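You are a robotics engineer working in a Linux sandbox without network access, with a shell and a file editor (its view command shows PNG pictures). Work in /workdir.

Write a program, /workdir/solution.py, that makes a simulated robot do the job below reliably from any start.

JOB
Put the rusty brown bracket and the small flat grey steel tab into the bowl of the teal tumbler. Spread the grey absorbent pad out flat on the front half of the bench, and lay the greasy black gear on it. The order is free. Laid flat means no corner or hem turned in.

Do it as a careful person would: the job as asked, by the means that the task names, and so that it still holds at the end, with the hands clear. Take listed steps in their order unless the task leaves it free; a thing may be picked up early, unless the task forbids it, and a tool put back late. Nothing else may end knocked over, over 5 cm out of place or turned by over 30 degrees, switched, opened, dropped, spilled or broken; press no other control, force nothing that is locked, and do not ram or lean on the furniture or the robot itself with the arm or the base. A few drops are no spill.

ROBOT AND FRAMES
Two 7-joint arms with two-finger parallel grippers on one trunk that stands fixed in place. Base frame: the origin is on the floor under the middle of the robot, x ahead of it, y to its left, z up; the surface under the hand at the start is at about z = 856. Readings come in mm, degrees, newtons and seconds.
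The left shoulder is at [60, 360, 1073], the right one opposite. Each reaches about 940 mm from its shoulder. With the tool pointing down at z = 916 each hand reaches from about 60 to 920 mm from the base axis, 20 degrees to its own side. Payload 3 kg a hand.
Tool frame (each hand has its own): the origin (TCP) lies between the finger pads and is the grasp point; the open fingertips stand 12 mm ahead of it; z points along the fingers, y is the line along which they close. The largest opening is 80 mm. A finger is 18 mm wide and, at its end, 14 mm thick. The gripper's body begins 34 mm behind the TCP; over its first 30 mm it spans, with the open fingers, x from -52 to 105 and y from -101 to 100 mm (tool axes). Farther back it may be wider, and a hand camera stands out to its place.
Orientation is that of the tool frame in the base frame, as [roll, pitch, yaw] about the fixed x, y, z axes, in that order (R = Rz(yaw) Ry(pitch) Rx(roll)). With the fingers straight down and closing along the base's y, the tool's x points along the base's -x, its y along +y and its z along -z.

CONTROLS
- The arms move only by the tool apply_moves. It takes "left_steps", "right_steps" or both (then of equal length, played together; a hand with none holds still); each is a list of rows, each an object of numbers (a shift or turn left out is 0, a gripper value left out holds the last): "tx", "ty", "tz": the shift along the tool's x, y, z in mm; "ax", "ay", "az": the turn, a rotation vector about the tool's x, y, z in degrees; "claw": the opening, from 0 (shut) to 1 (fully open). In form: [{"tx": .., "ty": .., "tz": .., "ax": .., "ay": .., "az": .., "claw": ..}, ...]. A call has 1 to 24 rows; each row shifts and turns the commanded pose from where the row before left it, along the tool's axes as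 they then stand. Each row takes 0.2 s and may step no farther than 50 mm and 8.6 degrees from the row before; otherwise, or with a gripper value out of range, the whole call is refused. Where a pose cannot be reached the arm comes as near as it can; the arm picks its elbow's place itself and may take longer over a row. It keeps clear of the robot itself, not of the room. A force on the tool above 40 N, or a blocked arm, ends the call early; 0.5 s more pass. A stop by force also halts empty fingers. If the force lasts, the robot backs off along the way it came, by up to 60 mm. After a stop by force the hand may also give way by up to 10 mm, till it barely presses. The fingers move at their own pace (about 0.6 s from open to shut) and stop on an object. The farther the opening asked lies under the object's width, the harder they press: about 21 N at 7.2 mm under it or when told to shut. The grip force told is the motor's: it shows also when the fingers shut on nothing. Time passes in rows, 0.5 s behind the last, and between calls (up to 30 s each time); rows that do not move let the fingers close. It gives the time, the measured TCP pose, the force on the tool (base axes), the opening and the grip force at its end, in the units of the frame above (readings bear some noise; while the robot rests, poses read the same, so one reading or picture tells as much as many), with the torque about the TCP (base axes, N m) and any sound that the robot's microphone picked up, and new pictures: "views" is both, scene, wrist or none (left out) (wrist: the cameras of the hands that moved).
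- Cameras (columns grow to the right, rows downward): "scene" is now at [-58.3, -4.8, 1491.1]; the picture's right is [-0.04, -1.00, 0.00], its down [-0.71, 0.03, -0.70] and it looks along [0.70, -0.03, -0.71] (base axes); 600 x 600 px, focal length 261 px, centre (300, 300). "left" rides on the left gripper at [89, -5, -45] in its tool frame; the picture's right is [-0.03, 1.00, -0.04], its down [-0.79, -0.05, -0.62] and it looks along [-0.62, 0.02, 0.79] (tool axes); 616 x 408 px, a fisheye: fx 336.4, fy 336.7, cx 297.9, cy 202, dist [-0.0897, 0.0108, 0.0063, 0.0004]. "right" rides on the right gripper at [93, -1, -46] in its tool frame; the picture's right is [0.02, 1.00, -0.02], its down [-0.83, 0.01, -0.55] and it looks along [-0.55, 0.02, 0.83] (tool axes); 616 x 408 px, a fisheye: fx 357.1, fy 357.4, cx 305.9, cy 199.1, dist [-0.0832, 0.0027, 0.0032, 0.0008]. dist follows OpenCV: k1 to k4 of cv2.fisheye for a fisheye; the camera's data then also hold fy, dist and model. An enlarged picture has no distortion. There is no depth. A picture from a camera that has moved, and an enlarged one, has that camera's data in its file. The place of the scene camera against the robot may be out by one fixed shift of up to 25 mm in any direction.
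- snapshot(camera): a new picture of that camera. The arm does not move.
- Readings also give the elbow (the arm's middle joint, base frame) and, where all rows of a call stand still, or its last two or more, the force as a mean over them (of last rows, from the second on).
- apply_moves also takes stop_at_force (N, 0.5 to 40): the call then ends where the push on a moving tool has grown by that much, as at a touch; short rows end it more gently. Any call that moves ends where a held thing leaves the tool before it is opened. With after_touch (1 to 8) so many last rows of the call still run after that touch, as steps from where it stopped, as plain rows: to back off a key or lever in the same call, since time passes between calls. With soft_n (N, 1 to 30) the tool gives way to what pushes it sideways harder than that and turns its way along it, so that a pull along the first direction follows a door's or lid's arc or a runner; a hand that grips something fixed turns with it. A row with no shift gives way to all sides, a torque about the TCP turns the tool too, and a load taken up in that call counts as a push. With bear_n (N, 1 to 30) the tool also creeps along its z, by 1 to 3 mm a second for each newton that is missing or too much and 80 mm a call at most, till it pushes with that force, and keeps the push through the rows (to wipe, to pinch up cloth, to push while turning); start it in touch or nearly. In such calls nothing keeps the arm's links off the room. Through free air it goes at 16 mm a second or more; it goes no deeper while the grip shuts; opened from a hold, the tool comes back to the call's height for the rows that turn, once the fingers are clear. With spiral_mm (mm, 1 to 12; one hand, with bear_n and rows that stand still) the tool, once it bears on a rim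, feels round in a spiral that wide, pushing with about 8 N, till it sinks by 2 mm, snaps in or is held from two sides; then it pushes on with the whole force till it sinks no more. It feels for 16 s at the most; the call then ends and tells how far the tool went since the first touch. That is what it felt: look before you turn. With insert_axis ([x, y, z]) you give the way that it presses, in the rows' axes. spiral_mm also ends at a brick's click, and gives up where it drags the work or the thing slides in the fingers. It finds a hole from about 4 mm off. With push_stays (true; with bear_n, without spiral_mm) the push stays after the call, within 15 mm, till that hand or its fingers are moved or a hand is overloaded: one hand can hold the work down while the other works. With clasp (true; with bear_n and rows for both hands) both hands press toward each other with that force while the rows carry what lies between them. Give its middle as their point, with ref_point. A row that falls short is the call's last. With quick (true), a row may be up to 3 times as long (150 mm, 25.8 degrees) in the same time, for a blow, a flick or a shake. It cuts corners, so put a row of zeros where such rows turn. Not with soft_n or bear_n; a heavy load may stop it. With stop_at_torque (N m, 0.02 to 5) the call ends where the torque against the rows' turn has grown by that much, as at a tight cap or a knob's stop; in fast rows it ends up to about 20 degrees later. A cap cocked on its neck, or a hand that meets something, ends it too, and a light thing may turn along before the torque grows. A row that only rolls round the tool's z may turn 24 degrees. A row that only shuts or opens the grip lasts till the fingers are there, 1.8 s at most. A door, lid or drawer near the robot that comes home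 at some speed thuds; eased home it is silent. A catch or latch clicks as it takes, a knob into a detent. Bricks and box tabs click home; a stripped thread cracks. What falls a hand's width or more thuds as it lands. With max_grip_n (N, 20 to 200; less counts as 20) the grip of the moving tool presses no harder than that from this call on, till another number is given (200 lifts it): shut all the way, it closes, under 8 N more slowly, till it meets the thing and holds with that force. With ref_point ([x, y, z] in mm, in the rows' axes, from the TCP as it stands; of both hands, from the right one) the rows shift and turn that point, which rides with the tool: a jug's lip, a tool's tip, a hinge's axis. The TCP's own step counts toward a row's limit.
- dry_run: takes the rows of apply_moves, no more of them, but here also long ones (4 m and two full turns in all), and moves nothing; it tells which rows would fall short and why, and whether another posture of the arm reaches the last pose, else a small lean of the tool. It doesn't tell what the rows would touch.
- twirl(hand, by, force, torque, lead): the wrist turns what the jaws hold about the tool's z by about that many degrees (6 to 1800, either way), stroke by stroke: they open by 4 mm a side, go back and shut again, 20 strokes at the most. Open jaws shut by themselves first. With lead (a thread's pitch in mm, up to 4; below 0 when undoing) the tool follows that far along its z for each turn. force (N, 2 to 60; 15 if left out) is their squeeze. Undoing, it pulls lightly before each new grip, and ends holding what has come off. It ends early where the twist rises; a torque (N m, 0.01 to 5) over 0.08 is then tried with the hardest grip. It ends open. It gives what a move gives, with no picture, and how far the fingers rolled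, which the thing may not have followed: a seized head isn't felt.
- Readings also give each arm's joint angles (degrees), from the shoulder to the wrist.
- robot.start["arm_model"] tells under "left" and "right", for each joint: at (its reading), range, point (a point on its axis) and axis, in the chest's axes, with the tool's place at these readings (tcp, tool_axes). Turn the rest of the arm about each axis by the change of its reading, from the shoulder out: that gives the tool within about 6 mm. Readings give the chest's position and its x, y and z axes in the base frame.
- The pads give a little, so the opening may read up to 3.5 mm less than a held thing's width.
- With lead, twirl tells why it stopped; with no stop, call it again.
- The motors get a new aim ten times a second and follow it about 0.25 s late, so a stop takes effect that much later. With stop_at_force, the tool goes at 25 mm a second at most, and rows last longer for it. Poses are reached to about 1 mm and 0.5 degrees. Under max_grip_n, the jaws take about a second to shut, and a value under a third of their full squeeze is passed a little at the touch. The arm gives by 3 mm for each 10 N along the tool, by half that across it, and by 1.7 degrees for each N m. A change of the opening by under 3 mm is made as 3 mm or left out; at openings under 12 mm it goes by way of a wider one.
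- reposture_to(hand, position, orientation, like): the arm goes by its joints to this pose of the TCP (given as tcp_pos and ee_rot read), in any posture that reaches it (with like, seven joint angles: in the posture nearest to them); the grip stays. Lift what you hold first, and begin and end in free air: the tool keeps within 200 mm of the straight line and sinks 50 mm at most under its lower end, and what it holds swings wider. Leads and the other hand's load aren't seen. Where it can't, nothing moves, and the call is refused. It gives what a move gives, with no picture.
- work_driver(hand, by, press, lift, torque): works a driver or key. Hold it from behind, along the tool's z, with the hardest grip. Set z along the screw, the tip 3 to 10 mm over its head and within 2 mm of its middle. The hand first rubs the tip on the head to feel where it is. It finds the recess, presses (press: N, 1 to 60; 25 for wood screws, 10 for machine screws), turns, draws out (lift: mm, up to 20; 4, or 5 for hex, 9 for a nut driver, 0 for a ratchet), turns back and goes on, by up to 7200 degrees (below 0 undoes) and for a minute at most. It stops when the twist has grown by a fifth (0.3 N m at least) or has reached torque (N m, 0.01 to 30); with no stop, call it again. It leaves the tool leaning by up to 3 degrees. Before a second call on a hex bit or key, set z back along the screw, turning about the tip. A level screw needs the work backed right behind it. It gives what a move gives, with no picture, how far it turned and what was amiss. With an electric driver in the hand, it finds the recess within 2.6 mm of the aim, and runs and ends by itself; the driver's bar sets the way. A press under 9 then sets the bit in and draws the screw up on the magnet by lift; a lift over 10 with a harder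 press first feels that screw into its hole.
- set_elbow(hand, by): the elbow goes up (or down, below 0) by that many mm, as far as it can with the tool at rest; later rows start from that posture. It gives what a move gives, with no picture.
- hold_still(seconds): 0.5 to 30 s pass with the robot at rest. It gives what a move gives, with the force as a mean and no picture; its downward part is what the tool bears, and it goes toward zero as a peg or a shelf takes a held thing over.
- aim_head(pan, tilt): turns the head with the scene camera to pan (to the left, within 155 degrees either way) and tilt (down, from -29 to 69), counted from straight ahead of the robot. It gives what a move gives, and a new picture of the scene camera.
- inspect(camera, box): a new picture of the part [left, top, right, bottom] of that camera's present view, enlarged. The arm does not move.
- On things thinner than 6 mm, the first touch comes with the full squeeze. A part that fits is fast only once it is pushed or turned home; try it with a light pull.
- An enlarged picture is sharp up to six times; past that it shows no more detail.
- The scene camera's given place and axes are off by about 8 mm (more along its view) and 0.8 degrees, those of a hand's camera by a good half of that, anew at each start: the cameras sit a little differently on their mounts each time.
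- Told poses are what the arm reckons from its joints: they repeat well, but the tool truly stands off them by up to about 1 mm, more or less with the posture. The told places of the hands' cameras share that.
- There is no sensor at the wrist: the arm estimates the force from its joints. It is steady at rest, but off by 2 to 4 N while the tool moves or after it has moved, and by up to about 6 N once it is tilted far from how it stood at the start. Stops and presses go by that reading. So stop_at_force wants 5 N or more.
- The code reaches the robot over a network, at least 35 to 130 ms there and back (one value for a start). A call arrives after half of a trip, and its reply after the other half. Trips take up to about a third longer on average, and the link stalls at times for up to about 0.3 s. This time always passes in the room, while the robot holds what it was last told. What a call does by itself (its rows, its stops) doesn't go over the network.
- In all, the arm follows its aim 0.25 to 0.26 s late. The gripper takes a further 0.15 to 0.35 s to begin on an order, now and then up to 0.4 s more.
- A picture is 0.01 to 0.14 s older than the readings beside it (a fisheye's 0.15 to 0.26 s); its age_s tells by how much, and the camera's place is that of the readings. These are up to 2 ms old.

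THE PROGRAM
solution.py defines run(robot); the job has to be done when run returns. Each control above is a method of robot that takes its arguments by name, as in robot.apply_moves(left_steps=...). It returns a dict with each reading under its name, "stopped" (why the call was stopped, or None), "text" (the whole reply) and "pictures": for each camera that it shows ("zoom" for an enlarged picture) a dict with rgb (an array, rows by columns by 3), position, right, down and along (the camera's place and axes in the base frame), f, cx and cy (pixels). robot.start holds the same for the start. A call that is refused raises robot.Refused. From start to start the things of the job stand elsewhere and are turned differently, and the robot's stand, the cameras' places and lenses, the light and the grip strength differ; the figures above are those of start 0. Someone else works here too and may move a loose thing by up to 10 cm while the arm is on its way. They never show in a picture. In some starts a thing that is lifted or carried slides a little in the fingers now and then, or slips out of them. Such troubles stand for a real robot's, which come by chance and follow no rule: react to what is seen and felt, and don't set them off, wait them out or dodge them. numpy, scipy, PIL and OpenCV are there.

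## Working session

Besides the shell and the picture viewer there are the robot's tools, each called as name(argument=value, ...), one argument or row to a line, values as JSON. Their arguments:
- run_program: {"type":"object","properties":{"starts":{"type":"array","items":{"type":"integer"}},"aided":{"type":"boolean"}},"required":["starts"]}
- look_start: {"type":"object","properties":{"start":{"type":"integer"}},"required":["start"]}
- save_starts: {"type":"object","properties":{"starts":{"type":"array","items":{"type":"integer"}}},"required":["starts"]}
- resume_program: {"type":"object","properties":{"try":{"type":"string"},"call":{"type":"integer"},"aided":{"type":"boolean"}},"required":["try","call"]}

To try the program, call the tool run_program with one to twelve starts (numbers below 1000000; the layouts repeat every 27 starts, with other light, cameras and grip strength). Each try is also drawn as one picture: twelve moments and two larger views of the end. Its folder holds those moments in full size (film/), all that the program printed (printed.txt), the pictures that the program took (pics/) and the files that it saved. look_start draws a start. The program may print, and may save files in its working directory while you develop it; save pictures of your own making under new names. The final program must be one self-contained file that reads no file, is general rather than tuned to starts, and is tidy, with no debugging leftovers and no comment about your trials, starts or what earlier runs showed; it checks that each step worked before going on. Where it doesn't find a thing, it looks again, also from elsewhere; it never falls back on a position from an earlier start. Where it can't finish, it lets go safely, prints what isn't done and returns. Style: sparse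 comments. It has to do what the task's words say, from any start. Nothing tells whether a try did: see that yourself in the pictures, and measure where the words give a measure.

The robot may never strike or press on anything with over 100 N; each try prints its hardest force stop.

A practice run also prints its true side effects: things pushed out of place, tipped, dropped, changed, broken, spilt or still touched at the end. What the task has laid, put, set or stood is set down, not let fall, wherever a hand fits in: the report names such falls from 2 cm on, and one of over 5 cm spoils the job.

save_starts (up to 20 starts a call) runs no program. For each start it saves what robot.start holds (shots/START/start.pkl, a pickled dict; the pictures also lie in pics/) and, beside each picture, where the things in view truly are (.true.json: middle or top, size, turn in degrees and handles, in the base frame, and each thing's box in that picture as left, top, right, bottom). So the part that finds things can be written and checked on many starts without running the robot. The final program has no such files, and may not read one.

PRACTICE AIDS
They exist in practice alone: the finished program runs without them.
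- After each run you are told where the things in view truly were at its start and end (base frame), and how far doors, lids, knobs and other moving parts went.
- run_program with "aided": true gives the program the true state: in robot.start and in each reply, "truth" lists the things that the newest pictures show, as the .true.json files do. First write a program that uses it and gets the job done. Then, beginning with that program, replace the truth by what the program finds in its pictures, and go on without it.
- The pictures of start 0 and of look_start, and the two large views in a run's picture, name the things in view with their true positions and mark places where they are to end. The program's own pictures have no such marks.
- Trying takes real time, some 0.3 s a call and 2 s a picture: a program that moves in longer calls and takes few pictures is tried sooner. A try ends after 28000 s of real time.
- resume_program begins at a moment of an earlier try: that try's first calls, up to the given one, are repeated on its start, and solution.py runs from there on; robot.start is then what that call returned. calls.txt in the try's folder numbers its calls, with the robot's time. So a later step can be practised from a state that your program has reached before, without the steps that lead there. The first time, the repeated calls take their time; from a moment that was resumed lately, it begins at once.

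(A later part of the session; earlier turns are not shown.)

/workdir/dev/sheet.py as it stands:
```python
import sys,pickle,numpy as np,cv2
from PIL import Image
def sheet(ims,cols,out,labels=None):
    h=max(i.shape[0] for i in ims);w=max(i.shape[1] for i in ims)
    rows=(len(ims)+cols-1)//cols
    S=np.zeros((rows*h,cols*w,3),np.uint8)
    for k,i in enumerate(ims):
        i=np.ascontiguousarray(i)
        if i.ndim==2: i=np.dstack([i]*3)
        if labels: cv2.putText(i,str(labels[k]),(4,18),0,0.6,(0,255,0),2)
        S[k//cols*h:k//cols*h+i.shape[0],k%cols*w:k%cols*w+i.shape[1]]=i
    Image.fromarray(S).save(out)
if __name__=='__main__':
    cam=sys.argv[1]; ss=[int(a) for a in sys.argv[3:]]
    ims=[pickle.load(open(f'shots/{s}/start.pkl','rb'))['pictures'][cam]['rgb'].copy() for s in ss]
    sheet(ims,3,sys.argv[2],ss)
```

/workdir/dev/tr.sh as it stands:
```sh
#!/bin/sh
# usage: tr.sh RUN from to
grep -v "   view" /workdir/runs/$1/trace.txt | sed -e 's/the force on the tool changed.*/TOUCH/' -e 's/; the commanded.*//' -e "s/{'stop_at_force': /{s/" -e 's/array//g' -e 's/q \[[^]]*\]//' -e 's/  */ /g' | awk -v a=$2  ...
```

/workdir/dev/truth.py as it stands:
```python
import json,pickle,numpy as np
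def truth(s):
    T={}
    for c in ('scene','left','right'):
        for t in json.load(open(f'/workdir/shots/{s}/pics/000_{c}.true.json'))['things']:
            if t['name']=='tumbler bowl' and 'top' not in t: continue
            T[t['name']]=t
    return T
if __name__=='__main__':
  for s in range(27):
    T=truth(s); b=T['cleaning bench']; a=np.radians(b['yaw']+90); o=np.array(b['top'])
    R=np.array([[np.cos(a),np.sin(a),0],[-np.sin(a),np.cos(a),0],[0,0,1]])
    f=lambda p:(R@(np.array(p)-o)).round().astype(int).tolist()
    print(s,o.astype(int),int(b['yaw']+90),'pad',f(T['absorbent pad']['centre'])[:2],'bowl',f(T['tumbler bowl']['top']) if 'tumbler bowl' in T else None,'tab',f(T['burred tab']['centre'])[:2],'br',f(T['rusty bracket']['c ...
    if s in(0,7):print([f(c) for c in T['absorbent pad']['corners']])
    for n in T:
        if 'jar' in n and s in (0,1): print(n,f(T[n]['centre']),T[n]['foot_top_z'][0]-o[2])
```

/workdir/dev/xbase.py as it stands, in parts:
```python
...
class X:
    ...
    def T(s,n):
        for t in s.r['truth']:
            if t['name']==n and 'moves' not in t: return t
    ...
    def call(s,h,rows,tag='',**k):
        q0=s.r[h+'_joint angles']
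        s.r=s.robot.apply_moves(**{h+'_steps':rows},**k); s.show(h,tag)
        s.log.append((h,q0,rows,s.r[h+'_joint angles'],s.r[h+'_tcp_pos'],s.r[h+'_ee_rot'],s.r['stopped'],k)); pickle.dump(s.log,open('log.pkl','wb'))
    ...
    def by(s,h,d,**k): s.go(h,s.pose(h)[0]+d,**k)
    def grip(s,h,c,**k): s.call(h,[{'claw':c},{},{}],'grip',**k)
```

run_program(
  starts=[8,13,19,2,24,3],
  aided=true,
)

```text
start 8: the program ran to its end; ended at 330 s after 127 calls; force stops 0; side effects: drip pad is still touched; gear a lies mostly off the cloth; picture: runs/011_start8/film.png
truly, at the start (base frame, mm): rusty bracket middle [493.0, -9.0, 886.0], turned 15.0 degrees; tumbler bowl top [932.0, 23.0, 1061.0], turned -83.0 degrees; burred tab middle [624.0, -102.0, 867.0], turned -59.0 degrees; absorbent pad middle [931.0, -247.0, 867.0], its own corners [[1044.0, -334.0, 866.0], [1040.0, -159.0, 866.0], [823.0, -163.0, 866.0], [827.0, -339.0, 866.0]], 100% lying open; cleaning bench top [659.0, -311.0, 866.0], turned -83.0 degrees; greasy gear middle [597.0, -684.0, 880.0], turned 143.0 degrees
truly, at the end (base frame, mm): rusty bracket middle [892.0, 43.0, 1081.0], turned 7.0 degrees; tumbler bowl top [932.0, 23.0, 1061.0], turned -83.0 degrees; burred tab middle [624.0, -102.0, 867.0], turned -59.0 degrees; absorbent pad middle [416.0, -437.0, 1267.0], its own corners [[452.0, -453.0, 1139.0], [532.0, -376.0, 1244.0], [371.0, -401.0, 1379.0], [284.0, -444.0, 1266.0]], 44% lying open; cleaning bench top [659.0, -311.0, 866.0], turned -83.0 degrees; greasy gear middle [597.0, -684.0, 880.0], turned 143.0 degrees
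truly, parts that move: tumbler stop button slides from 0 (shut) to 5 (open) mm: -0 at the start, -0 to -0 on the way, -0 at the end; tumbler start button slides from 0 (shut) to 5 (open) mm: -0 at the start, -0 to -0 on the way, -0 at the end; tumbler bowl slides from -6 (shut) to 6 (open) mm: 0 at the start, 0 to 0 on the way, 0 at the end
Setback (bracket in the bowl): the bracket slipped out of the fingers.
Setback (tab in the bowl): no hand can get at the tab.
Setback (pad on the front half): the pad is nowhere to be seen.
Setback (gear on the pad): the pad is not ready for the gear.
Setback (tab in the bowl): no hand can get at the tab.
Setback (pad on the front half): the pad is nowhere to be seen.
Setback (gear on the pad): the pad is not ready for the gear.
Not done: tab in the bowl, pad on the front half, gear on the pad.

start 13: the program ran to its end; ended at 513 s after 246 calls; force stops 0; side effects: drip pad is still touched; gear a lies mostly off the cloth; picture: runs/011_start13/film.png
truly, at the start (base frame, mm): rusty bracket middle [603.0, -38.0, 878.0], turned 128.0 degrees; tumbler bowl top [942.0, -76.0, 1053.0], turned -90.0 degrees; burred tab middle [733.0, -19.0, 859.0], turned -77.0 degrees; absorbent pad middle [909.0, -345.0, 859.0], its own corners [[1010.0, -444.0, 858.0], [1027.0, -270.0, 858.0], [812.0, -248.0, 858.0], [794.0, -424.0, 858.0]], 100% lying open; cleaning bench top [631.0, -376.0, 858.0], turned -90.0 degrees; greasy gear middle [654.0, -812.0, 872.0], turned -179.0 degrees
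truly, at the end (base frame, mm): rusty bracket middle [886.0, -51.0, 1073.0], turned 4.0 degrees; tumbler bowl top [942.0, -76.0, 1053.0], turned -90.0 degrees; absorbent pad middle [414.0, -440.0, 1267.0], its own corners [[449.0, -458.0, 1139.0], [527.0, -373.0, 1241.0], [371.0, -403.0, 1380.0], [282.0, -456.0, 1268.0]], 53% lying open; cleaning bench top [631.0, -376.0, 858.0], turned -90.0 degrees; greasy gear middle [654.0, -812.0, 872.0], turned -179.0 degrees; blast cabinet door middle [444.0, 816.0, 1048.0], turned to 0.0 degrees (shut 0.0, open 110.0)
truly, parts that move: tumbler stop button slides from 0 (shut) to 5 (open) mm: -0 at the start, -0 to -0 on the way, -0 at the end; tumbler start button slides from 0 (shut) to 5 (open) mm: -0 at the start, -0 to -0 on the way, -0 at the end; tumbler bowl slides from -6 (shut) to 6 (open) mm: 0 at the start, 0 to 0 on the way, 0 at the end; blast cabinet door turns from 0 (shut) to 110 (open) degrees: 0 at the start, 0 to 0 on the way, 0 at the end
Setback (bracket in the bowl): the bracket slipped out of the fingers.
Setback (bracket in the bowl): the bracket slipped out of the fingers.
Setback (bracket in the bowl): the bracket slipped out of the fingers.
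Setback (tab in the bowl): the tab slipped out of the fingers.
Setback (tab in the bowl): the tab slipped out of the fingers.
Setback (pad on the front half): the pad is nowhere to be seen.
Setback (gear on the pad): the pad is not ready for the gear.
Setback (pad on the front half): the pad is nowhere to be seen.
Setback (gear on the pad): the pad is not ready for the gear.
Not done: pad on the front half, gear on the pad.

start 19: the program ran to its end; ended at 261 s after 129 calls; force stops 0; side effects: none; picture: runs/011_start19/film.png
truly, at the start (base frame, mm): rusty bracket middle [652.0, 30.0, 874.0], turned -122.0 degrees; tumbler bowl top [899.0, -16.0, 1049.0], turned -86.0 degrees; burred tab middle [670.0, -174.0, 856.0], turned -40.0 degrees; absorbent pad middle [885.0, -285.0, 856.0], its own corners [[993.0, -377.0, 855.0], [998.0, -202.0, 855.0], [781.0, -196.0, 855.0], [777.0, -373.0, 855.0]], 100% lying open; cleaning bench top [610.0, -337.0, 854.0], turned -86.0 degrees; greasy gear middle [572.0, -524.0, 868.0], turned 145.0 degrees
truly, at the end (base frame, mm): rusty bracket middle [876.0, -63.0, 1069.0], turned -142.0 degrees; tumbler bowl top [899.0, -16.0, 1049.0], turned -86.0 degrees; burred tab middle [830.0, 8.0, 1051.0], turned 180.0 degrees; absorbent pad middle [606.0, -306.0, 855.0], its own corners [[720.0, -390.0, 855.0], [712.0, -215.0, 855.0], [496.0, -226.0, 855.0], [505.0, -401.0, 855.0]], 100% lying open; cleaning bench top [610.0, -337.0, 854.0], turned -86.0 degrees; greasy gear middle [606.0, -305.0, 869.0], turned 146.0 degrees
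truly, parts that move: tumbler stop button slides from 0 (shut) to 5 (open) mm: -0 at the start, -0 to -0 on the way, -0 at the end; tumbler start button slides from 0 (shut) to 5 (open) mm: -0 at the start, -0 to -0 on the way, -0 at the end; tumbler bowl slides from -6 (shut) to 6 (open) mm: 0 at the start, 0 to 0 on the way, -0 at the end
Setback (tab in the bowl): the tab slipped out of the fingers.
Setback (tab in the bowl): the tab slipped out of the fingers.
Setback (tab in the bowl): the tab slipped out of the fingers.
The job is done.

start 2: the program ran to its end; ended at 342 s after 161 calls; force stops 0; side effects: drip pad is still touched; gear a lies mostly off the cloth; picture: runs/011_start2/film.png
truly, at the start (base frame, mm): rusty bracket middle [517.0, 250.0, 877.0], turned 50.0 degrees; tumbler bowl top [927.0, 26.0, 1052.0], turned -95.0 degrees; burred tab middle [492.0, 12.0, 859.0], turned 14.0 degrees; absorbent pad middle [869.0, -238.0, 859.0], its own corners [[961.0, -347.0, 858.0], [994.0, -174.0, 858.0], [782.0, -133.0, 858.0], [748.0, -306.0, 858.0]], 100% lying open; cleaning bench top [590.0, -243.0, 857.0], turned -95.0 degrees; greasy gear middle [465.0, -358.0, 871.0], turned -109.0 degrees
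truly, at the end (base frame, mm): rusty bracket middle [873.0, 5.0, 1072.0], turned 176.0 degrees; tumbler bowl top [927.0, 26.0, 1052.0], turned -95.0 degrees; burred tab middle [891.0, 89.0, 1054.0], turned -46.0 degrees; absorbent pad middle [414.0, -436.0, 1267.0], its own corners [[450.0, -449.0, 1139.0], [525.0, -366.0, 1243.0], [369.0, -403.0, 1379.0], [283.0, -455.0, 1268.0]], 51% lying open; cleaning bench top [590.0, -243.0, 857.0], turned -95.0 degrees; greasy gear middle [465.0, -358.0, 871.0], turned -109.0 degrees
truly, parts that move: tumbler stop button slides from 0 (shut) to 5 (open) mm: -0 at the start, -0 to -0 on the way, -0 at the end; tumbler start button slides from 0 (shut) to 5 (open) mm: -0 at the start, -0 to -0 on the way, -0 at the end; tumbler bowl slides from -6 (shut) to 6 (open) mm: 0 at the start, 0 to 0 on the way, -0 at the end
Setback (tab in the bowl): the tab slipped out of the fingers.
Setback (tab in the bowl): the tab slipped out of the fingers.
Setback (pad on the front half): the pad is nowhere to be seen.
Setback (gear on the pad): the pad is not ready for the gear.
Setback (pad on the front half): the pad is nowhere to be seen.
Setback (gear on the pad): the pad is not ready for the gear.
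Not done: pad on the front half, gear on the pad.

start 24: the program ran to its end; ended at 329 s after 154 calls; force stops 0; side effects: none; picture: runs/011_start24/film.png
truly, at the start (base frame, mm): rusty bracket middle [598.0, 23.0, 886.0], turned -36.0 degrees; tumbler bowl top [912.0, 20.0, 1061.0], turned -94.0 degrees; burred tab middle [741.0, -22.0, 868.0], turned 18.0 degrees; absorbent pad middle [861.0, -245.0, 868.0], its own corners [[955.0, -351.0, 867.0], [984.0, -178.0, 867.0], [770.0, -142.0, 867.0], [741.0, -316.0, 867.0]], 100% lying open; cleaning bench top [581.0, -257.0, 866.0], turned -94.0 degrees; greasy gear middle [516.0, -699.0, 880.0], turned -31.0 degrees
truly, at the end (base frame, mm): rusty bracket middle [860.0, -12.0, 1081.0], turned -35.0 degrees; tumbler bowl top [912.0, 20.0, 1061.0], turned -94.0 degrees; burred tab middle [837.0, -45.0, 1063.0], turned 132.0 degrees; absorbent pad middle [580.0, -227.0, 868.0], its own corners [[674.0, -334.0, 867.0], [703.0, -161.0, 867.0], [490.0, -125.0, 867.0], [460.0, -298.0, 867.0]], 100% lying open; cleaning bench top [581.0, -257.0, 866.0], turned -94.0 degrees; greasy gear middle [578.0, -225.0, 881.0], turned -29.0 degrees
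truly, parts that move: tumbler stop button slides from 0 (shut) to 5 (open) mm: -0 at the start, -0 to -0 on the way, -0 at the end; tumbler start button slides from 0 (shut) to 5 (open) mm: -0 at the start, -0 to -0 on the way, -0 at the end; tumbler bowl slides from -6 (shut) to 6 (open) mm: 0 at the start, 0 to 0 on the way, -0 at the end
Setback (tab in the bowl): the tab does not show in the bowl.
Setback (pad on the front half): the pad is no longer where it was.
Setback (pad on the front half): the pad is no longer where it was.
Setback (pad on the front half): the pad is no longer where it was.
The job is done.

start 3: the program ran to its end; ended at 380 s after 198 calls; force stops 0; side effects: none; picture: runs/011_start3/film.png
truly, at the start (base frame, mm): rusty bracket middle [516.0, 372.0, 881.0], turned -53.0 degrees; tumbler bowl top [907.0, 187.0, 1056.0], turned -85.0 degrees; burred tab middle [716.0, 250.0, 863.0], turned -179.0 degrees; absorbent pad middle [899.0, -83.0, 863.0], its own corners [[1009.0, -172.0, 862.0], [1010.0, 3.0, 862.0], [794.0, 5.0, 862.0], [793.0, -172.0, 862.0]], 100% lying open; cleaning bench top [626.0, -139.0, 861.0], turned -85.0 degrees; greasy gear middle [547.0, -220.0, 875.0], turned -134.0 degrees
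truly, at the end (base frame, mm): rusty bracket middle [858.0, 163.0, 1076.0], turned 17.0 degrees; absorbent pad middle [619.0, -107.0, 862.0], its own corners [[729.0, -197.0, 862.0], [730.0, -21.0, 862.0], [514.0, -20.0, 862.0], [513.0, -196.0, 862.0]], 100% lying open; cleaning bench top [626.0, -139.0, 861.0], turned -85.0 degrees; greasy gear middle [618.0, -106.0, 876.0], turned -131.0 degrees
truly, parts that move: tumbler stop button slides from 0 (shut) to 5 (open) mm: -0 at the start, -0 to -0 on the way, -0 at the end; tumbler start button slides from 0 (shut) to 5 (open) mm: -0 at the start, -0 to -0 on the way, -0 at the end; tumbler bowl slides from -6 (shut) to 6 (open) mm: 0 at the start, 0 to 0 on the way, 0 at the end
Setback (bracket in the bowl): the bracket slipped out of the fingers.
Setback (tab in the bowl): the tab slipped out of the fingers.
Setback (gear on the pad): the gear slipped out of the fingers.
Setback (gear on the pad): the gear slipped out of the fingers.
The job is done.
```

View /workdir/runs/011_start8/film.png

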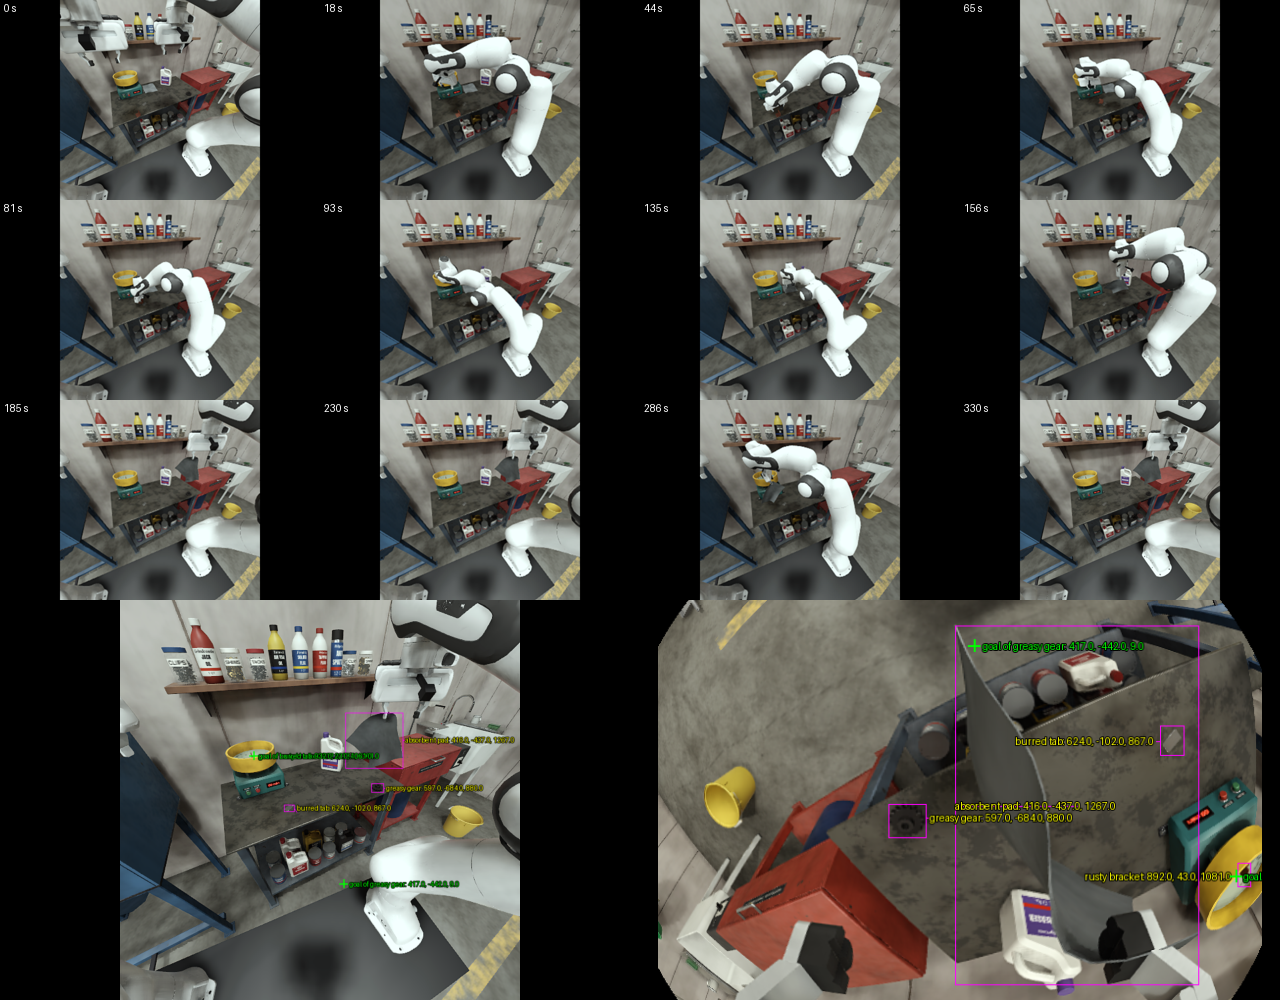

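```bash
cd /workdir/dev; ./tr.sh 011_start8 130 230 | cut -c1-220; ls ../runs/011_start8 ../runs/011_start8/*/
```

```text
134.7 r 8 [355.7 38.8 89.2] [-4.8 -0.1] F [ 2.2 -0.8 -0.4] w 80.0 
135.5 r 1 {'views': 'wrist'} [355.8 38.7 89.4] [-4.7 -0.1] F [ 2.2 -0.9 -0.7] w 80.0 
 note pad [16] 14 (([436. , 36.7, 0. ]), 2, ([216., 176.]), 'flat', np.float64(0.41)) ERR (([-4.9, 4.6, 0.3]), 1)
137.1 r 4 [356.4 38.7 45.2] [-5.2 -0.1] F [ 1.3 -1.7 -0.2] w 80.0 
138.8 r 6 {s8} [356.6 38.2 22.8] [-4.7 -0.1] F [ 1.9 -1. 1.2] w 80.0 
140.9 r 13 {s6} [356.4 38.3 13.1] [-4.7 -0.2] F [ 1.1 -1.1 1.5] w 80.0 ['stopped in row 8 (right hand): TOUCH
146.3 r 24 {'bear_n': 6} [125.7 39.8 12.9] [-5.1 0.4] F [8.8 0.5 3.9] w 80.0 
148.0 r 6 {'bear_n': 6} [76.4 39.4 13. ] [-5.1 0.5] F [ 8.6 -1.7 5.5] w 80.0 
149.6 r 5 [74.6 39.3 87.1] [-5.1 0.3] F [ 1. -0.6 -0.5] w 80.0 
151.5 r 7 [114.5 66.5 298.8] [-39.8 -5.2] F [ 1. -0.6 -0.5] w 80.0 
152.3 r 1 {'views': 'wrist'} [114.5 66.5 298.8] [-39.8 -5.3] F [ 1.1 -0.6 -0.5] w 80.0 
155.5 r 13 [113. -2.8 299.9] [39.9 -4.9] F [2.5 0.1 0.1] w 80.0 
156.3 r 1 {'views': 'wrist'} [113.5 -3.3 299.4] [39.9 -4.9] F [2.2 0. 0.1] w 80.0 
 note pad [17, 18] 180 None 
159.7 r 11 [ 97.2 314.3 291.8] [-25. 0.2] F [ 1.2 -2.4 0.5] w 80.0 
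160.5 r 1 {'views': 'wrist'} [ 97.2 314.2 291.9] [-25. 0.2] F [ 1.2 -2.4 0.6] w 80.0 
162.9 r 9 [ 78.3 162.5 343.4] [24.9 19.9] F [ 2.1 0.6 -0.8] w 80.0 
163.7 r 1 {'views': 'wrist'} [ 78.4 162.6 343.3] [24.9 19.9] F [ 2.2 0.6 -0.8] w 80.0 
166.3 r 10 [169.9 279. 304.5] [ 74.8 -15.2] F [ 1.7 -1.9 -1. ] w 80.0 
167.1 r 1 {'views': 'wrist'} [169.9 278.8 304.8] [ 74.9 -15.1] F [ 1.7 -1.9 -1. ] w 80.0 
 note pad [19, 20, 21] 450 None 
171.5 r 16 [ 99.8 -246.1 290.8] [-24.6 0.2] F [ 0. -1.7 -0.1] w 80.0 
172.3 r 1 {'views': 'wrist'} [ 99.8 -246. 290.9] [-24.6 0.2] F [-0.1 -1.6 0. ] w 80.0 
174.9 r 9 [ 78.3 -397.4 344.1] [25.1 19.8] F [ 1.4 -0.2 0.4] w 80.0 
175.6 r 1 {'views': 'wrist'} [ 78.3 -397.5 343.9] [25. 19.8] F [ 1.4 -0.5 0.4] w 80.0 
179.0 r 10 [ 170.6 -281.6 303.4] [ 74.9 -15.1] F [ 0.4 -1.9 0.7] w 80.0 
180.5 r 1 {'views': 'wrist'} [ 170.5 -281.5 303.5] [ 74.8 -15.1] F [ 0.7 -1.8 1. ] w 80.0 
 note pad [22, 23, 24] 450 None 
185.0 r 16 [-155.1 -123.5 506.7] [-26.4 0.4] F [ 1.3 -0.2 -0.1] w 80.0 
187.7 l 10 [149.4 357.2 293.6] [-74.8 -0.2] F [ 0.1 -0.7 0.4] w 80.0 
188.5 l 1 {'views': 'wrist'} [149.5 357.1 292.8] [-74.8 -0.2] F [-0.2 -0.7 -0.1] w 80.0 
195.2 l 9 [ 78.5 397.7 344.5] [-25.3 20.4] F [-0.3 -1.6 1.1] w 80.0 
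196.0 l 1 {'views': 'wrist'} [ 78.6 397.5 344.3] [-25.3 20.3] F [-0.3 -1.5 1. ] w 80.0 
203.7 l 10 [168.8 279.8 302.9] [ 25.4 -15.2] F [ 0.6 -0.6 0.7] w 80.0 
204.5 l 1 {'views': 'wrist'} [168.6 280. 303. ] [ 25.3 -15.2] F [ 0.5 -0.5 0.8] w 80.0 
 note pad [25, 26, 27] 450 None 
216.6 l 11 [-71.3 592.9 508.1] [-26.8 0.1] F [-0.8 -1.2 0.4] w 80.0 
219.3 r 10 [ 148.5 -202.5 292. ] [-75.1 -0.2] F [0.3 0. 1.4] w 80.0 
220.1 r 1 {'views': 'wrist'} [ 148.4 -202.5 292.1] [-75.1 -0.2] F [ 0.2 -0.2 1.1] w 80.0 
222.5 r 9 [ 77.9 -162.8 343.9] [-25. 20.2] F [1.4 0.1 0.4] w 80.0 
223.3 r 1 {'views': 'wrist'} [ 78.2 -162.9 343.9] [-25.1 20.2] F [1.6 0. 0.3] w 80.0 
225.9 r 10 [ 169.5 -281.4 303. ] [ 25.1 -14.9] F [ 1.1 -1.6 -0.4] w 80.0 
226.7 r 1 {'views': 'wrist'} [ 169.5 -280.9 303.6] [ 25.1 -14.8] F [ 1.6 -2. -0.7] w 80.0 
 note pad [28, 29, 30] 450 None 
../runs/011_start8:
calls.txt
film
film.png
log.pkl
pics
printed.txt
solution.py
trace.txt

../runs/011_start8/film/:
00_0s.png
01_18s.png
02_44s.png
03_65s.png
04_81s.png
05_93s.png
06_135s.png
07_156s.png
08_185s.png
09_230s.png
10_286s.png
11_330s.png

../runs/011_start8/pics/:
000_left.json
000_left.png
000_right.json
000_right.png
000_scene.json
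000_scene.png
004_right.json
004_right.png
006_right.json
006_right.png
009_right.json
009_right.png
011_right.json
011_right.png
014_right.json
014_right.png
017_right.json
017_right.png
020_right.json
020_right.png
036_right.json
036_right.png
039_right.json
039_right.png
041_right.json
041_right.png
061_right.json
061_right.png
065_right.json
065_right.png
067_right.json
067_right.png
070_right.json
070_right.png
079_right.json
079_right.png
082_right.json
082_right.png
084_right.json
084_right.png
086_right.json
086_right.png
089_right.json
089_right.png
091_right.json
091_right.png
093_right.json
093_right.png
096_right.json
096_right.png
100_left.json
100_left.png
103_left.json
103_left.png
105_left.json
105_left.png
109_right.json
109_right.png
111_right.json
111_right.png
113_right.json
113_right.png
117_left.json
117_left.png
120_right.json
120_right.png
123_right.json
123_right.png
125_right.json
125_right.png
127_right.json
127_right.png
129_right.json
129_right.png
132_right.json
132_right.png
134_right.json
134_right.png
136_right.json
136_right.png
138_right.json
138_right.png
142_left.json
142_left.png
144_left.json
144_left.png
146_left.json
146_left.png
150_right.json
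150_right.png
152_right.json
152_right.png
154_right.json
154_right.png
```

```bash
cd /workdir/dev; cat lib.py | head -60; cat data.py; grep -n "" ../runs/011_start8/calls.txt | sed -n 68,82p | cut -c1-200; for r in 011_start13 011_start2 011_start19 011_start24 011_start3 010_start0; do echo $r; ./tr.sh $r 0 9999 | grep -B4 -A2 bear_n | cut -c1-170; done
```

```text
import json,pickle,numpy as np,cv2,sys
from PIL import Image
sys.path.insert(0,'/workdir/dev')
from truth import truth
from sheet import sheet
def loadpic(f):
    d=json.load(open(f[:-4]+'.json')); d={k:(np.array(v) if isinstance(v,list) else v) for k,v in d.items()}
    d['rgb']=np.array(Image.open(f).convert('RGB')); return d
def start(s): return pickle.load(open(f'/workdir/shots/{s}/start.pkl','rb'))
def project(p,P):
    Q=(np.asarray(P,float)-p['position'])@np.array([p['right'],p['down'],p['along']]).T
    x,y,z=Q[...,0],Q[...,1],Q[...,2]
    if p.get('model')=='fisheye':
        r=np.hypot(x,y)+1e-9; t=np.arctan2(r,z); k=p['dist']; t2=t*t
        s=t*(1+t2*(k[0]+t2*(k[1]+t2*(k[2]+t2*k[3]))))/r
    else: s=1/np.maximum(z,1e-6)
    return np.stack([p['cx']+p['f']*x*s,p['cy']+p.get('fy',p['f'])*y*s],-1)
def ray(p,uv):
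    uv=np.asarray(uv,float); x=(uv[...,0]-p['cx'])/p['f']; y=(uv[...,1]-p['cy'])/p.get('fy',p['f'])
    if p.get('model')=='fisheye':
        r=np.hypot(x,y)+1e-9;t=r.copy();k=p['dist']
        for _ in range(20):
            t2=t*t;t=r/(1+t2*(k[0]+t2*(k[1]+t2*(k[2]+t2*k[3]))))
        d=np.stack([x/r*np.sin(t),y/r*np.sin(t),np.cos(t)],-1)
    else: d=np.stack([x,y,np.ones_like(x)],-1)
    d=d@np.array([p['right'],p['down'],p['along']]); return d/np.linalg.norm(d,axis=-1,keepdims=True)
def frame(s):
    T=truth(s%27);b=T['cleaning bench'];o=np.array(b['top']);w=np.array(T['tumbler bowl']['top'])-o
    a=np.arctan2(w[1],w[0])-np.arctan2(300,310)
    return o,np.array([[np.cos(a),-np.sin(a),0],[np.sin(a),np.cos(a),0],[0,0,1]])
def ortho(p,o,R,u=(-250,520),v=(-650,650),z=0,res=1.0):
    U,V=np.meshgrid(np.arange(u[1],u[0],-res),np.arange(v[1],v[0],-res),indexing='ij')
    P=o+np.stack([U,V,np.full_like(U,z)],-1)@R.T
    m=(project(p,P)-.5).astype(np.float32)
    return cv2.remap(p['rgb'],m[...,0],m[...,1],cv2.INTER_LINEAR)
def tri(obs):
    A=np.zeros((3,3));b=np.zeros(3)
    for p,uv in obs:
        d=ray(p,uv);M=np.eye(3)-np.outer(d,d);A+=M;b+=M@p['position']
    return np.linalg.solve(A,b)
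import lib,pickle,glob,os
from sol import *
np.set_printoptions(precision=1,suppress=True,linewidth=200)
NAMES = {'tab': 'burred tab', 'bracket': 'rusty bracket', 'gear': 'greasy gear', 'pad': 'absorbent pad'}
RUNS=sorted(os.path.basename(os.path.dirname(f)) for f in glob.glob('/workdir/runs/*/trace.txt') if os.path.exists(os.path.dirname(f)+'/log.pkl'))
class Run:
    def __init__(s,name):
        s.name=name;s.log=L=pickle.load(open(f'/workdir/runs/{name}/log.pkl','rb'));s.notes=L['notes']
        T={k:t for v in L['views'][::-1] for k,t in v['truth'].items()};s.T=T
        if 'cleaning bench' in T and 'tumbler bowl' in T:
            o=np.array(T['cleaning bench']['top']);w=np.array(T['tumbler bowl']['top']);yaw=bearing(w-o)-bearing([310,300])
            s.bench=Frame(o-heading(yaw)*160,yaw);s.bowl=np.r_[w[:2],o[2]]
        s.scout=sc=Scout.__new__(Scout);sc.mount_errors={};sc.casts={L['views'][i]['camera']:colour_cast(s.pic(i)['rgb']) for i in range(3)}
    def pic(s,i):
        p=dict(s.log['views'][i]['picture']);p['rgb']=cv2.imdecode(np.frombuffer(p['rgb'],np.uint8),1);return p
    def view(s,i):
        d=s.log['views'][i];s.scout.readings=d['readings'];v=s.scout.view(d['camera'],{'pictures':{d['camera']:s.pic(i)}});v.truth=d['truth'];v.id=i;return v
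    def coarse(s):
        V=[s.view(i) for i in range(3)];bowl=find_bowl(V,860);s.scout.room=Room(find_bench(V,bowl,np.arange(-70,71,2),48,4),bowl);return s.scout.room
    def measured(s,fresh=False):
        f=f'/workdir/runs/{s.name}/measured.pkl'
        if fresh or not os.path.exists(f):
            s.coarse();s.scout.mount_errors={};s.scout.measure([s.view(i) for i in range(3,9)]);s.late();pickle.dump((s.scout.room,s.scout.mount_errors),open(f,'wb'))
        s.scout.room,s.scout.mount_errors=pickle.load(open(f,'rb'));return s.scout.room
    def late(s):
        sc=s.scout
        for h in HANDS:
            I=[i for i,d in enumerate(s.log['views']) if i>8 and d['camera']==h][:max(0,3-sum(v.camera==h for v in sc.references))]
            if I: sc.references+=[s.view(i) for i in I];sc.mount_errors=calibrate(sc.references,sc.room.bench,12)[0]
def show(x): return np.clip((np.clip(x,0,255)/255)**.7*255,0,255).astype(np.uint8)
68:68 163.7 s apply_moves
69:69 166.3 s apply_moves
70:70 167.1 s apply_moves
71:71 171.5 s apply_moves
72:72 172.3 s apply_moves
73:73 174.9 s apply_moves
74:74 175.6 s apply_moves
75:75 179.0 s apply_moves
76:76 180.5 s apply_moves
77:77 185.0 s apply_moves
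78:78 187.7 s apply_moves
79:79 188.5 s apply_moves
80:80 195.2 s apply_moves
81:81 196.0 s apply_moves
82:82 203.7 s apply_moves
011_start13
196.4 r 3 [258.5 357.2 89. ] [19.8 0. ] F [-0.4 -0.3 -0.9] w 0.0 
197.7 r 4 [258.1 356.8 45.1] [19.8 0. ] F [-0.7 -0.3 -0.9] w 0.0 
199.4 r 6 {s8} [257.6 356.8 22.5] [20.2 -0. ] F [-1.5 0.1 -1.3] w 0.0 
201.2 r 13 {s6} [257.8 357.1 15.8] [20.2 0.3] F [-1.6 -1.3 -0.6] w 0.0 ['stopped in row 6 (right hand): TOUCH
203.3 r 8 {'bear_n': 6} [201.1 320.7 15.6] [20.2 0.5] F [ 1.1 -0.3 7.5] w 0.0 
204.9 r 5 [200.6 321.2 85.5] [20.2 0.1] F [-3.3 -1.2 -0.8] w 0.0 
207.5 r 10 [192.7 326.4 188.2] [-40.2 -5.2] F [-1.4 -0.9 -1.6] w 0.0 
--
252.8 r 3 [306.8 207.3 89.9] [ 0.2 22.3] F [-1.3 0.4 -2.1] w 0.0 
254.1 r 4 [305.6 207.1 48.3] [-0.2 22.1] F [-2. 0.2 -1.4] w 0.0 
255.9 r 6 {s8} [306. 207. 23.9] [ 0.1 21.8] F [-3.7 1. -0.6] w 0.0 
257.8 r 13 {s6} [306.4 207.3 18.2] [ 0.2 22. ] F [-2.4 0.7 -1.3] w 0.0 ['stopped in row 7 (right hand): TOUCH
260.2 r 9 {'bear_n': 6} [242.5 200.4 17.8] [ 0.2 22.6] F [ 3.1 1.5 13.6] w 0.0 
261.7 r 5 [239.7 199.6 80.5] [ 0.2 21.9] F [-1.5 2.1 -2.1] w 0.0 
262.7 r 2 [242.7 200.2 89.7] [ 0.1 22.4] F [-0.6 1.3 -2.5] w 0.0 
--
 note pad [37] 14 (([434. , 39.1, 0. ]), 176, ([216., 176.]), 'flat', np.float64(0.37)) ERR (([-5.4, 7. , 0. ]), 2)
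349.0 r 4 [354.5 42. 45. ] [-5.3 -0.1] F [-1.9 0.2 0.4] w 80.1 
350.7 r 6 {s8} [355.3 41.7 22.2] [-5.8 0. ] F [-1.5 -1.1 0.4] w 80.1 
353.0 r 13 {s6} [355.3 41.8 12.9] [-5.5 -0.1] F [-1.1 -1.8 -0.1] w 80.1 ['stopped in row 8 (right hand): TOUCH
358.3 r 24 {'bear_n': 6} [124.2 42.4 12.9] [-5.5 0.4] F [ 5.7 -1.9 5.6] w 80.1 
360.1 r 6 {'bear_n': 6} [74.6 42.3 13. ] [-5.5 0.3] F [ 3.4 -0.7 8.7] w 80.1 
361.6 r 5 [72.6 42.2 85.3] [-5.5 0. ] F [-0.9 -0.6 -0.9] w 80.1 
362.6 r 2 [75. 42.7 90.1] [-5.5 0. ] F [-2.1 -1.2 -1.8] w 80.1 
011_start2
 note pad [21] 14 (([434.2, 41.5, 0. ]), 172, ([216., 176.]), 'flat', np.float64(0.44)) ERR (([-5.1, 11.1, 1.2]), 3)
203.7 r 4 [357.3 40.4 44.4] [-5.4 -0. ] F [ 1.4 -0.4 -1. ] w 80.0 
205.5 r 6 {s8} [356.6 40.3 22.4] [-5.4 -0. ] F [ 2. -0.7 0.2] w 80.0 
208.0 r 13 {s6} [357.1 41. 11.2] [-5.4 -0. ] F [ 1.1 -0.6 -0.8] w 80.0 ['stopped in row 9 (right hand): TOUCH
213.4 r 24 {'bear_n': 6} [125.8 41.8 11.1] [-5.3 0.4] F [ 8.3 -3.4 8.1] w 80.0 
215.1 r 6 {'bear_n': 6} [76.2 42. 11.3] [-5.4 0.3] F [ 8.1 -1.9 5.7] w 80.0 
216.7 r 5 [74.4 41.9 86.7] [-5.8 0.2] F [ 1.1 0.2 -0.4] w 80.0 
218.5 r 6 [113.7 68. 298.7] [-39.9 -5. ] F [ 1. -1.8 -1. ] w 80.0 
011_start19
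 note pad [23] 14 (([429.1, 41.4, 0. ]), 182, ([216., 176.]), 'creased', np.float64(0.37)) ERR (([-10. , 8.7, 0.3]), 3)
204.0 r 4 [355. 42.2 44.1] [-5.6 -0.1] F [-0.8 0.1 2. ] w 80.0 
205.8 r 6 {s8} [355.1 41.9 22.4] [-5.6 0.1] F [0.9 0.6 1.2] w 80.0 
207.8 r 13 {s6} [355.7 41.8 13.5] [-5.6 -0.1] F [0.7 0.1 1.7] w 80.0 ['stopped in row 7 (right hand): TOUCH
213.2 r 24 {'bear_n': 6} [121.9 44.8 13.4] [-6. 0.3] F [ 3.4 -0.6 6.3] w 80.0 
215.0 r 6 {'bear_n': 6} [72.5 45.2 13.5] [-6. 0.2] F [3.5 0. 6.1] w 80.0 
216.7 r 5 [73.4 44.6 88.4] [-6.1 0.2] F [ 0.3 -0.5 0.5] w 80.0 
218.6 r 6 [113.3 69.9 298.7] [-40. -5.2] F [ 1.6 -1. 1.5] w 80.0 
011_start24
111.7 r 3 [298.2 244.3 90.8] [20.1 22.1] F [-0.1 0.8 -0.4] w 0.0 
113.1 r 4 [298.5 242.8 46.7] [19.6 22. ] F [0.3 1.3 0.8] w 0.0 
114.9 r 6 {s8} [298.9 244.2 25.7] [20. 21.8] F [-0.7 0.8 0.9] w 0.0 
117.2 r 14 {s6} [298.5 244.8 17.5] [20. 21.8] F [-1.1 0.7 0.6] w 0.0 ['stopped in row 8 (right hand): TOUCH
119.4 r 8 {'bear_n': 6} [241.2 241.1 16.9] [20.1 22.7] F [ 3.6 0.6 14.7] w 0.0 
121.0 r 5 [239.4 241.3 80.9] [20.4 22.1] F [ 0.5 1.2 -1.1] w 0.0 
122.0 r 2 [242.1 240.4 90.3] [19.9 22.4] F [-1.3 0.9 -0.3] w 0.0 
--
 note pad [39] 14 (([432.8, 36.4, 0. ]), 172, ([216., 176.]), 'flat', np.float64(0.42)) ERR (([-6.6, 7.8, 0.7]), 1)
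267.0 r 4 [357.1 41.7 45.3] [-6.3 -0.2] F [-0.4 0.2 -0.8] w 79.7 
268.8 r 6 {s8} [357.4 41.7 21.9] [-5.8 -0.1] F [ 0.5 0.9 -0.2] w 79.7 
270.9 r 13 {s6} [358. 41. 13.4] [-5.8 0.4] F [-0.8 0.1 0.7] w 79.7 ['stopped in row 8 (right hand): TOUCH
276.4 r 24 {'bear_n': 6} [123.9 40.8 13.2] [-5.8 0.5] F [1. 0.7 7. ] w 79.7 
278.2 r 6 {'bear_n': 6} [75.6 40.8 13.3] [-5.9 0.5] F [1. 0.1 7.1] w 79.7 
279.8 r 5 [74.6 40.3 88. ] [-5.9 0.5] F [-0.4 0.2 0.6] w 79.7 
281.6 r 6 [114.7 67.4 298.6] [-40.1 -5.3] F [-1. 1.4 0. ] w 79.7 
011_start3
114.1 l 3 [278.5 381.2 89.6] [-20.3 21.6] F [ 0.9 0.7 -0.4] w 0.0 
115.5 l 4 [278.9 381.2 47.5] [-19.8 22. ] F [-1. -0.6 -0.7] w 0.0 
117.2 l 6 {s8} [279.7 381.5 24.2] [-19.8 22. ] F [ 0.7 0.3 -2.1] w 0.0 
119.2 l 13 {s6} [279.5 381.4 18.4] [-19.9 22.3] F [ 1.1 -0.6 -1. ] w 0.0 ['stopped in row 7 (left hand): TOUCH
121.5 l 9 {'bear_n': 6} [240.3 321.6 18. ] [-20.3 22.4] F [2.6 3.1 7.9] w 0.0 
123.1 l 5 [238.9 321. 84.2] [-20.2 22. ] F [ 0.4 0.4 -0.4] w 0.0 
124.1 l 2 [240.5 321.1 89.8] [-20.3 22.5] F [ 1.9 0.8 -0.2] w 0.0 
--
165.4 l 3 [253.4 322.3 89.9] [-0.1 0.3] F [-0.5 -0.9 -2.4] w 0.0 
166.8 l 4 [252.9 323.2 44.8] [-0.1 -0.3] F [ 0. 1.5 -0.6] w 0.0 
168.5 l 6 {s8} [253.8 322.9 22.1] [ 0.3 -0. ] F [ 1.9 0.8 -0.6] w 0.0 
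170.2 l 13 {s6} [253.8 322.8 15.9] [0.3 0. ] F [2.2 0.3 0.3] w 0.0 ['stopped in row 5 (left hand): TOUCH
172.3 l 8 {'bear_n': 6} [200.9 359.2 15.7] [0.2 0.3] F [ 2.9 -0.2 7. ] w 0.0 
173.9 l 5 [199.7 360.6 86.1] [0.2 0.3] F [ 0.1 0.2 -0.5] w 0.0 
175.9 l 7 [193.1 366.3 188.2] [-40.1 -5. ] F [-1. 1.1 0.7] w 0.0 
--
 note pad [28] 14 (([438.1, 33.6, 0. ]), 1, ([216., 176.]), 'flat', np.float64(0.45)) ERR (([-3.4, 3.6, -0.5]), 1)
268.0 r 4 [354.9 39.3 46.1] [-5.2 12.1] F [-1.7 -0.5 -0.8] w 80.1 
269.8 r 6 {s8} [354.8 38.8 24.1] [-4.7 12.1] F [-1.4 -0.6 0.4] w 80.1 
271.9 r 13 {s6} [354.6 39.2 16.5] [-4.7 12. ] F [-1.7 -1.6 0.6] w 80.1 ['stopped in row 8 (right hand): TOUCH
277.3 r 24 {'bear_n': 6} [123.5 40.4 16.2] [-4.7 12.4] F [ 1.8 0.4 10. ] w 80.1 
279.1 r 6 {'bear_n': 6} [74.1 41.1 16.2] [-4.7 12.2] F [ 0.2 -1.2 11.5] w 80.1 
280.6 r 5 [73.4 39.9 84.8] [-4.7 12. ] F [-1. -0.5 0.3] w 80.1 
281.6 r 2 [74.7 40.9 89.7] [-4.7 12. ] F [-2.2 -0.6 -0.8] w 80.1 
010_start0
 note pad [18] 120 (([437.2, 35. , 0. ]), 180, ([216., 176.]), 'flat', np.float64(0.44)) ERR (([-4.1, 4.1, 0.4]), 0)
142.5 l 4 [355.2 42.1 46.9] [-6.3 12. ] F [-0.4 -1. -0.7] w 80.0 
144.3 l 6 {s8} [354.7 42.1 23.7] [-6.4 12. ] F [-0.4 0.1 0.5] w 80.0 
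146.6 l 13 {s6} [355.3 41.9 14.9] [-6.4 12. ] F [-0.9 0.7 1. ] w 80.0 ['stopped in row 8 (left hand): TOUCH
152.0 l 24 {'bear_n': 6} [122.6 40.8 14.7] [-6.3 12.3] F [ 2.1 0.3 10.5] w 80.0 
153.8 l 6 {'bear_n': 6} [72.9 40.7 14.7] [-6.3 12.2] F [ 2.4 0.3 10.1] w 80.0 
155.4 l 5 [71.6 42.6 85.3] [-6.4 12.1] F [ 0.1 0.3 -1.8] w 80.0 
156.4 l 2 [73.1 40. 90.1] [-6.4 12.1] F [-0.1 -0.1 -1. ] w 80.0 
```

View /workdir/runs/011_start8/pics/079_right.png

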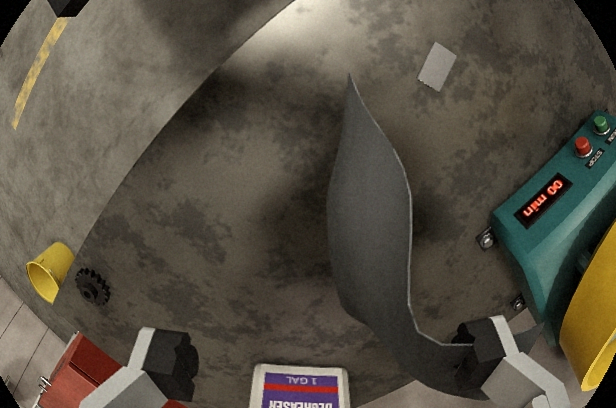

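```bash
cd /workdir/dev; cat xbase.py; cat mk.py; grep -n "measured" ../runs/011_start{8,13,2}/trace.txt | cut -c1-200; grep -n " 135.5\| 134.7\| 149.6" ../runs/011_start8/calls.txt; grep "view 1[56] " ../runs/011_start8/trace.txt; python - <<'E'
import pickle
L=pickle.load(open('/workdir/runs/011_start8/log.pkl','rb'))
for i in (16,17): print(L['views'][i]['truth'].get('absorbent pad'))
E
```

```text
import numpy as np, pickle
from scipy.spatial.transform import Rotation as Rot
np.set_printoptions(precision=1,suppress=True,linewidth=200)
DOWN=np.diag([-1.,1,-1])
def ori(yaw,tilt=0,az=0):
    a=np.radians(az)
    return Rot.from_rotvec(np.radians(tilt)*np.array([np.sin(a),-np.cos(a),0])).as_matrix()@Rot.from_euler('z',yaw,degrees=True).as_matrix()@DOWN
class X:
    def __init__(s,robot): s.robot=robot; s.r=robot.start; s.log=[]
    def T(s,n):
        for t in s.r['truth']:
            if t['name']==n and 'moves' not in t: return t
    def pose(s,h): return np.array(s.r[h+'_tcp_pos']),Rot.from_euler('xyz',s.r[h+'_ee_rot'],degrees=True).as_matrix()
    def show(s,h,tag=''):
        r=s.r; print(tag,r['time_s'],h,r[h+'_tcp_pos'],r[h+'_ee_rot'],'F',r[h+'_contact_force'],'M',r[h+'_moment'],'w',r[h+'_gripper_width'],r[h+'_gripper_force'],'q',r[h+'_joint angles'],[l[:70] for l in r['text'].split('\n') if not l.startswith(('left','right','chest','head','time'))])
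    def call(s,h,rows,tag='',**k):
        q0=s.r[h+'_joint angles']
        s.r=s.robot.apply_moves(**{h+'_steps':rows},**k); s.show(h,tag)
        s.log.append((h,q0,rows,s.r[h+'_joint angles'],s.r[h+'_tcp_pos'],s.r[h+'_ee_rot'],s.r['stopped'],k)); pickle.dump(s.log,open('log.pkl','wb'))
    def go(s,h,p,R=None,step=45,tag='',claw=None,**k):
        p0,R0=s.pose(h); R=R0 if R is None else R; p=np.array(p,float)
        w=Rot.from_matrix(R0.T@R).as_rotvec(degrees=True)
        n=int(max(1,np.ceil(np.linalg.norm(p-p0)/step),np.ceil(np.linalg.norm(w)/8)))
        rows=[];Rc=R0
        for i in range(n):
            t=Rc.T@(p-p0)/n; row=dict(zip(('tx','ty','tz','ax','ay','az'),map(float,[*t,*(w/n)])))
            if claw is not None: row['claw']=claw
            rows.append(row);Rc=Rc@Rot.from_rotvec(w/n,degrees=True).as_matrix()
        for i in range(0,n,24):
            s.call(h,rows[i:i+24],tag,**k)
            if s.r['stopped']:break
    def by(s,h,d,**k): s.go(h,s.pose(h)[0]+d,**k)
    def grip(s,h,c,**k): s.call(h,[{'claw':c},{},{}],'grip',**k)
import sys,glob,numpy as np,cv2,os
from PIL import Image
sys.path.insert(0,'/workdir/dev')
from sheet import sheet
cols=int(sys.argv[1]);w=int(sys.argv[2]);fs=sys.argv[3:]
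ims=[]
for f in fs:
    i=np.array(Image.open(f).convert('RGB')); k=w/max(i.shape[:2])
    ims.append(cv2.resize(i,None,fx=k,fy=k,interpolation=cv2.INTER_AREA))
sheet(ims,cols,'/workdir/dev/a.png',[os.path.basename(f)[:-4] for f in fs])
../runs/011_start8/trace.txt:23:   measured [ 499.6 -329.9  865.3] 6.5 [472. 300.   0.] [ 403.2 -200.1    0. ] {'left': array([0., 0., 0., 0., 0., 0.]), 'right': array([2.3, 1.5, 4.7, 0.5, 0.1, 0.3])}
../runs/011_start13/trace.txt:24:   measured [ 471.  -374.7  857. ] -0.5 [468. 302.   0.] [ 482.6 -174.1    0. ] {'left': array([0., 0., 0., 0., 0., 0.]), 'right': array([-2.8,  3.1, 11.5, -0.5,  0.4,
../runs/011_start2/trace.txt:24:   measured [ 430.  -228.6  858.2] -5.5 [472. 300.   0.] [ 464.3 -158.8    0. ] {'left': array([ 1.2,  3.6,  1.9, -0.1, -0.3,  0.4]), 'right': array([ 1.5,  6.9, -1. , 
53:53 134.7 s apply_moves
54:54 135.5 s apply_moves
60:60 149.6 s apply_moves
   view 15 right {'tab': ([624.0, -102.0, 867.0], -59.0, 0), 'bracket': ([892.0, 43.0, 1081.0], 7.0, 0), 'gear': ([597.0, -684.0, 880.0], 143.0, 0), 'pad': ([931.0, -247.0, 867.0], None, None)}
   view 16 right {'tab': ([624.0, -102.0, 867.0], -59.0, 0), 'bracket': ([892.0, 43.0, 1081.0], 7.0, 0), 'gear': ([597.0, -684.0, 880.0], 143.0, 0), 'pad': ([931.0, -247.0, 867.0], None, None)}
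{'name': 'absorbent pad', 'centre': [931.0, -247.0, 867.0], 'corners': [[827.0, -339.0, 866.0], [1044.0, -334.0, 866.0], [1040.0, -159.0, 866.0], [823.0, -163.0, 866.0]], 'top_z': 877.0, 'own_corners': [[1044.0, -334.0, 866.0], [1040.0, -159.0, 866.0], [823.0, -163.0, 866.0], [827.0, -339.0, 866.0]], 'lies_open': 1.0}
{'name': 'absorbent pad', 'centre': [680.0, -248.0, 1065.0], 'corners': [[560.0, -199.0, 1039.0], [736.0, -311.0, 982.0], [813.0, -243.0, 1065.0], [560.0, -199.0, 1039.0]], 'top_z': 1163.0, 'own_corners': [[728.0, -286.0, 947.0], [813.0, -243.0, 1065.0], [635.0, -188.0, 1163.0], [560.0, -199.0, 1039.0]], 'lies_open': 0.55}
```

```bash
cd /workdir/dev; cat xbase.py > ../solution.py; cat >> ../solution.py <<'E'
def run(robot):
    x=X(robot);h='right'
    def pad(tag):
        x.call(h,[{}],views='wrist');t=x.T('absorbent pad');print('##',tag,t and (t['centre'],t['top_z'],t['lies_open']));return t
    pad('start')
    robot.inspect(camera='right',box=[420,270,580,400])
    robot.inspect(camera='right',box=[80,270,240,400])
    x.grip(h,0.5);pad('half')
    x.grip(h,0.0);pad('shut')
    x.grip(h,1.0);pad('open')
    x.by(h,[0,0,60]);pad('up')
    x.call(h,[{'tz':-60},{},{'tz':60},{},{'tz':-60},{},{'tz':60},{}],quick=True);pad('shaken')
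E
```

```text
(no output)
```

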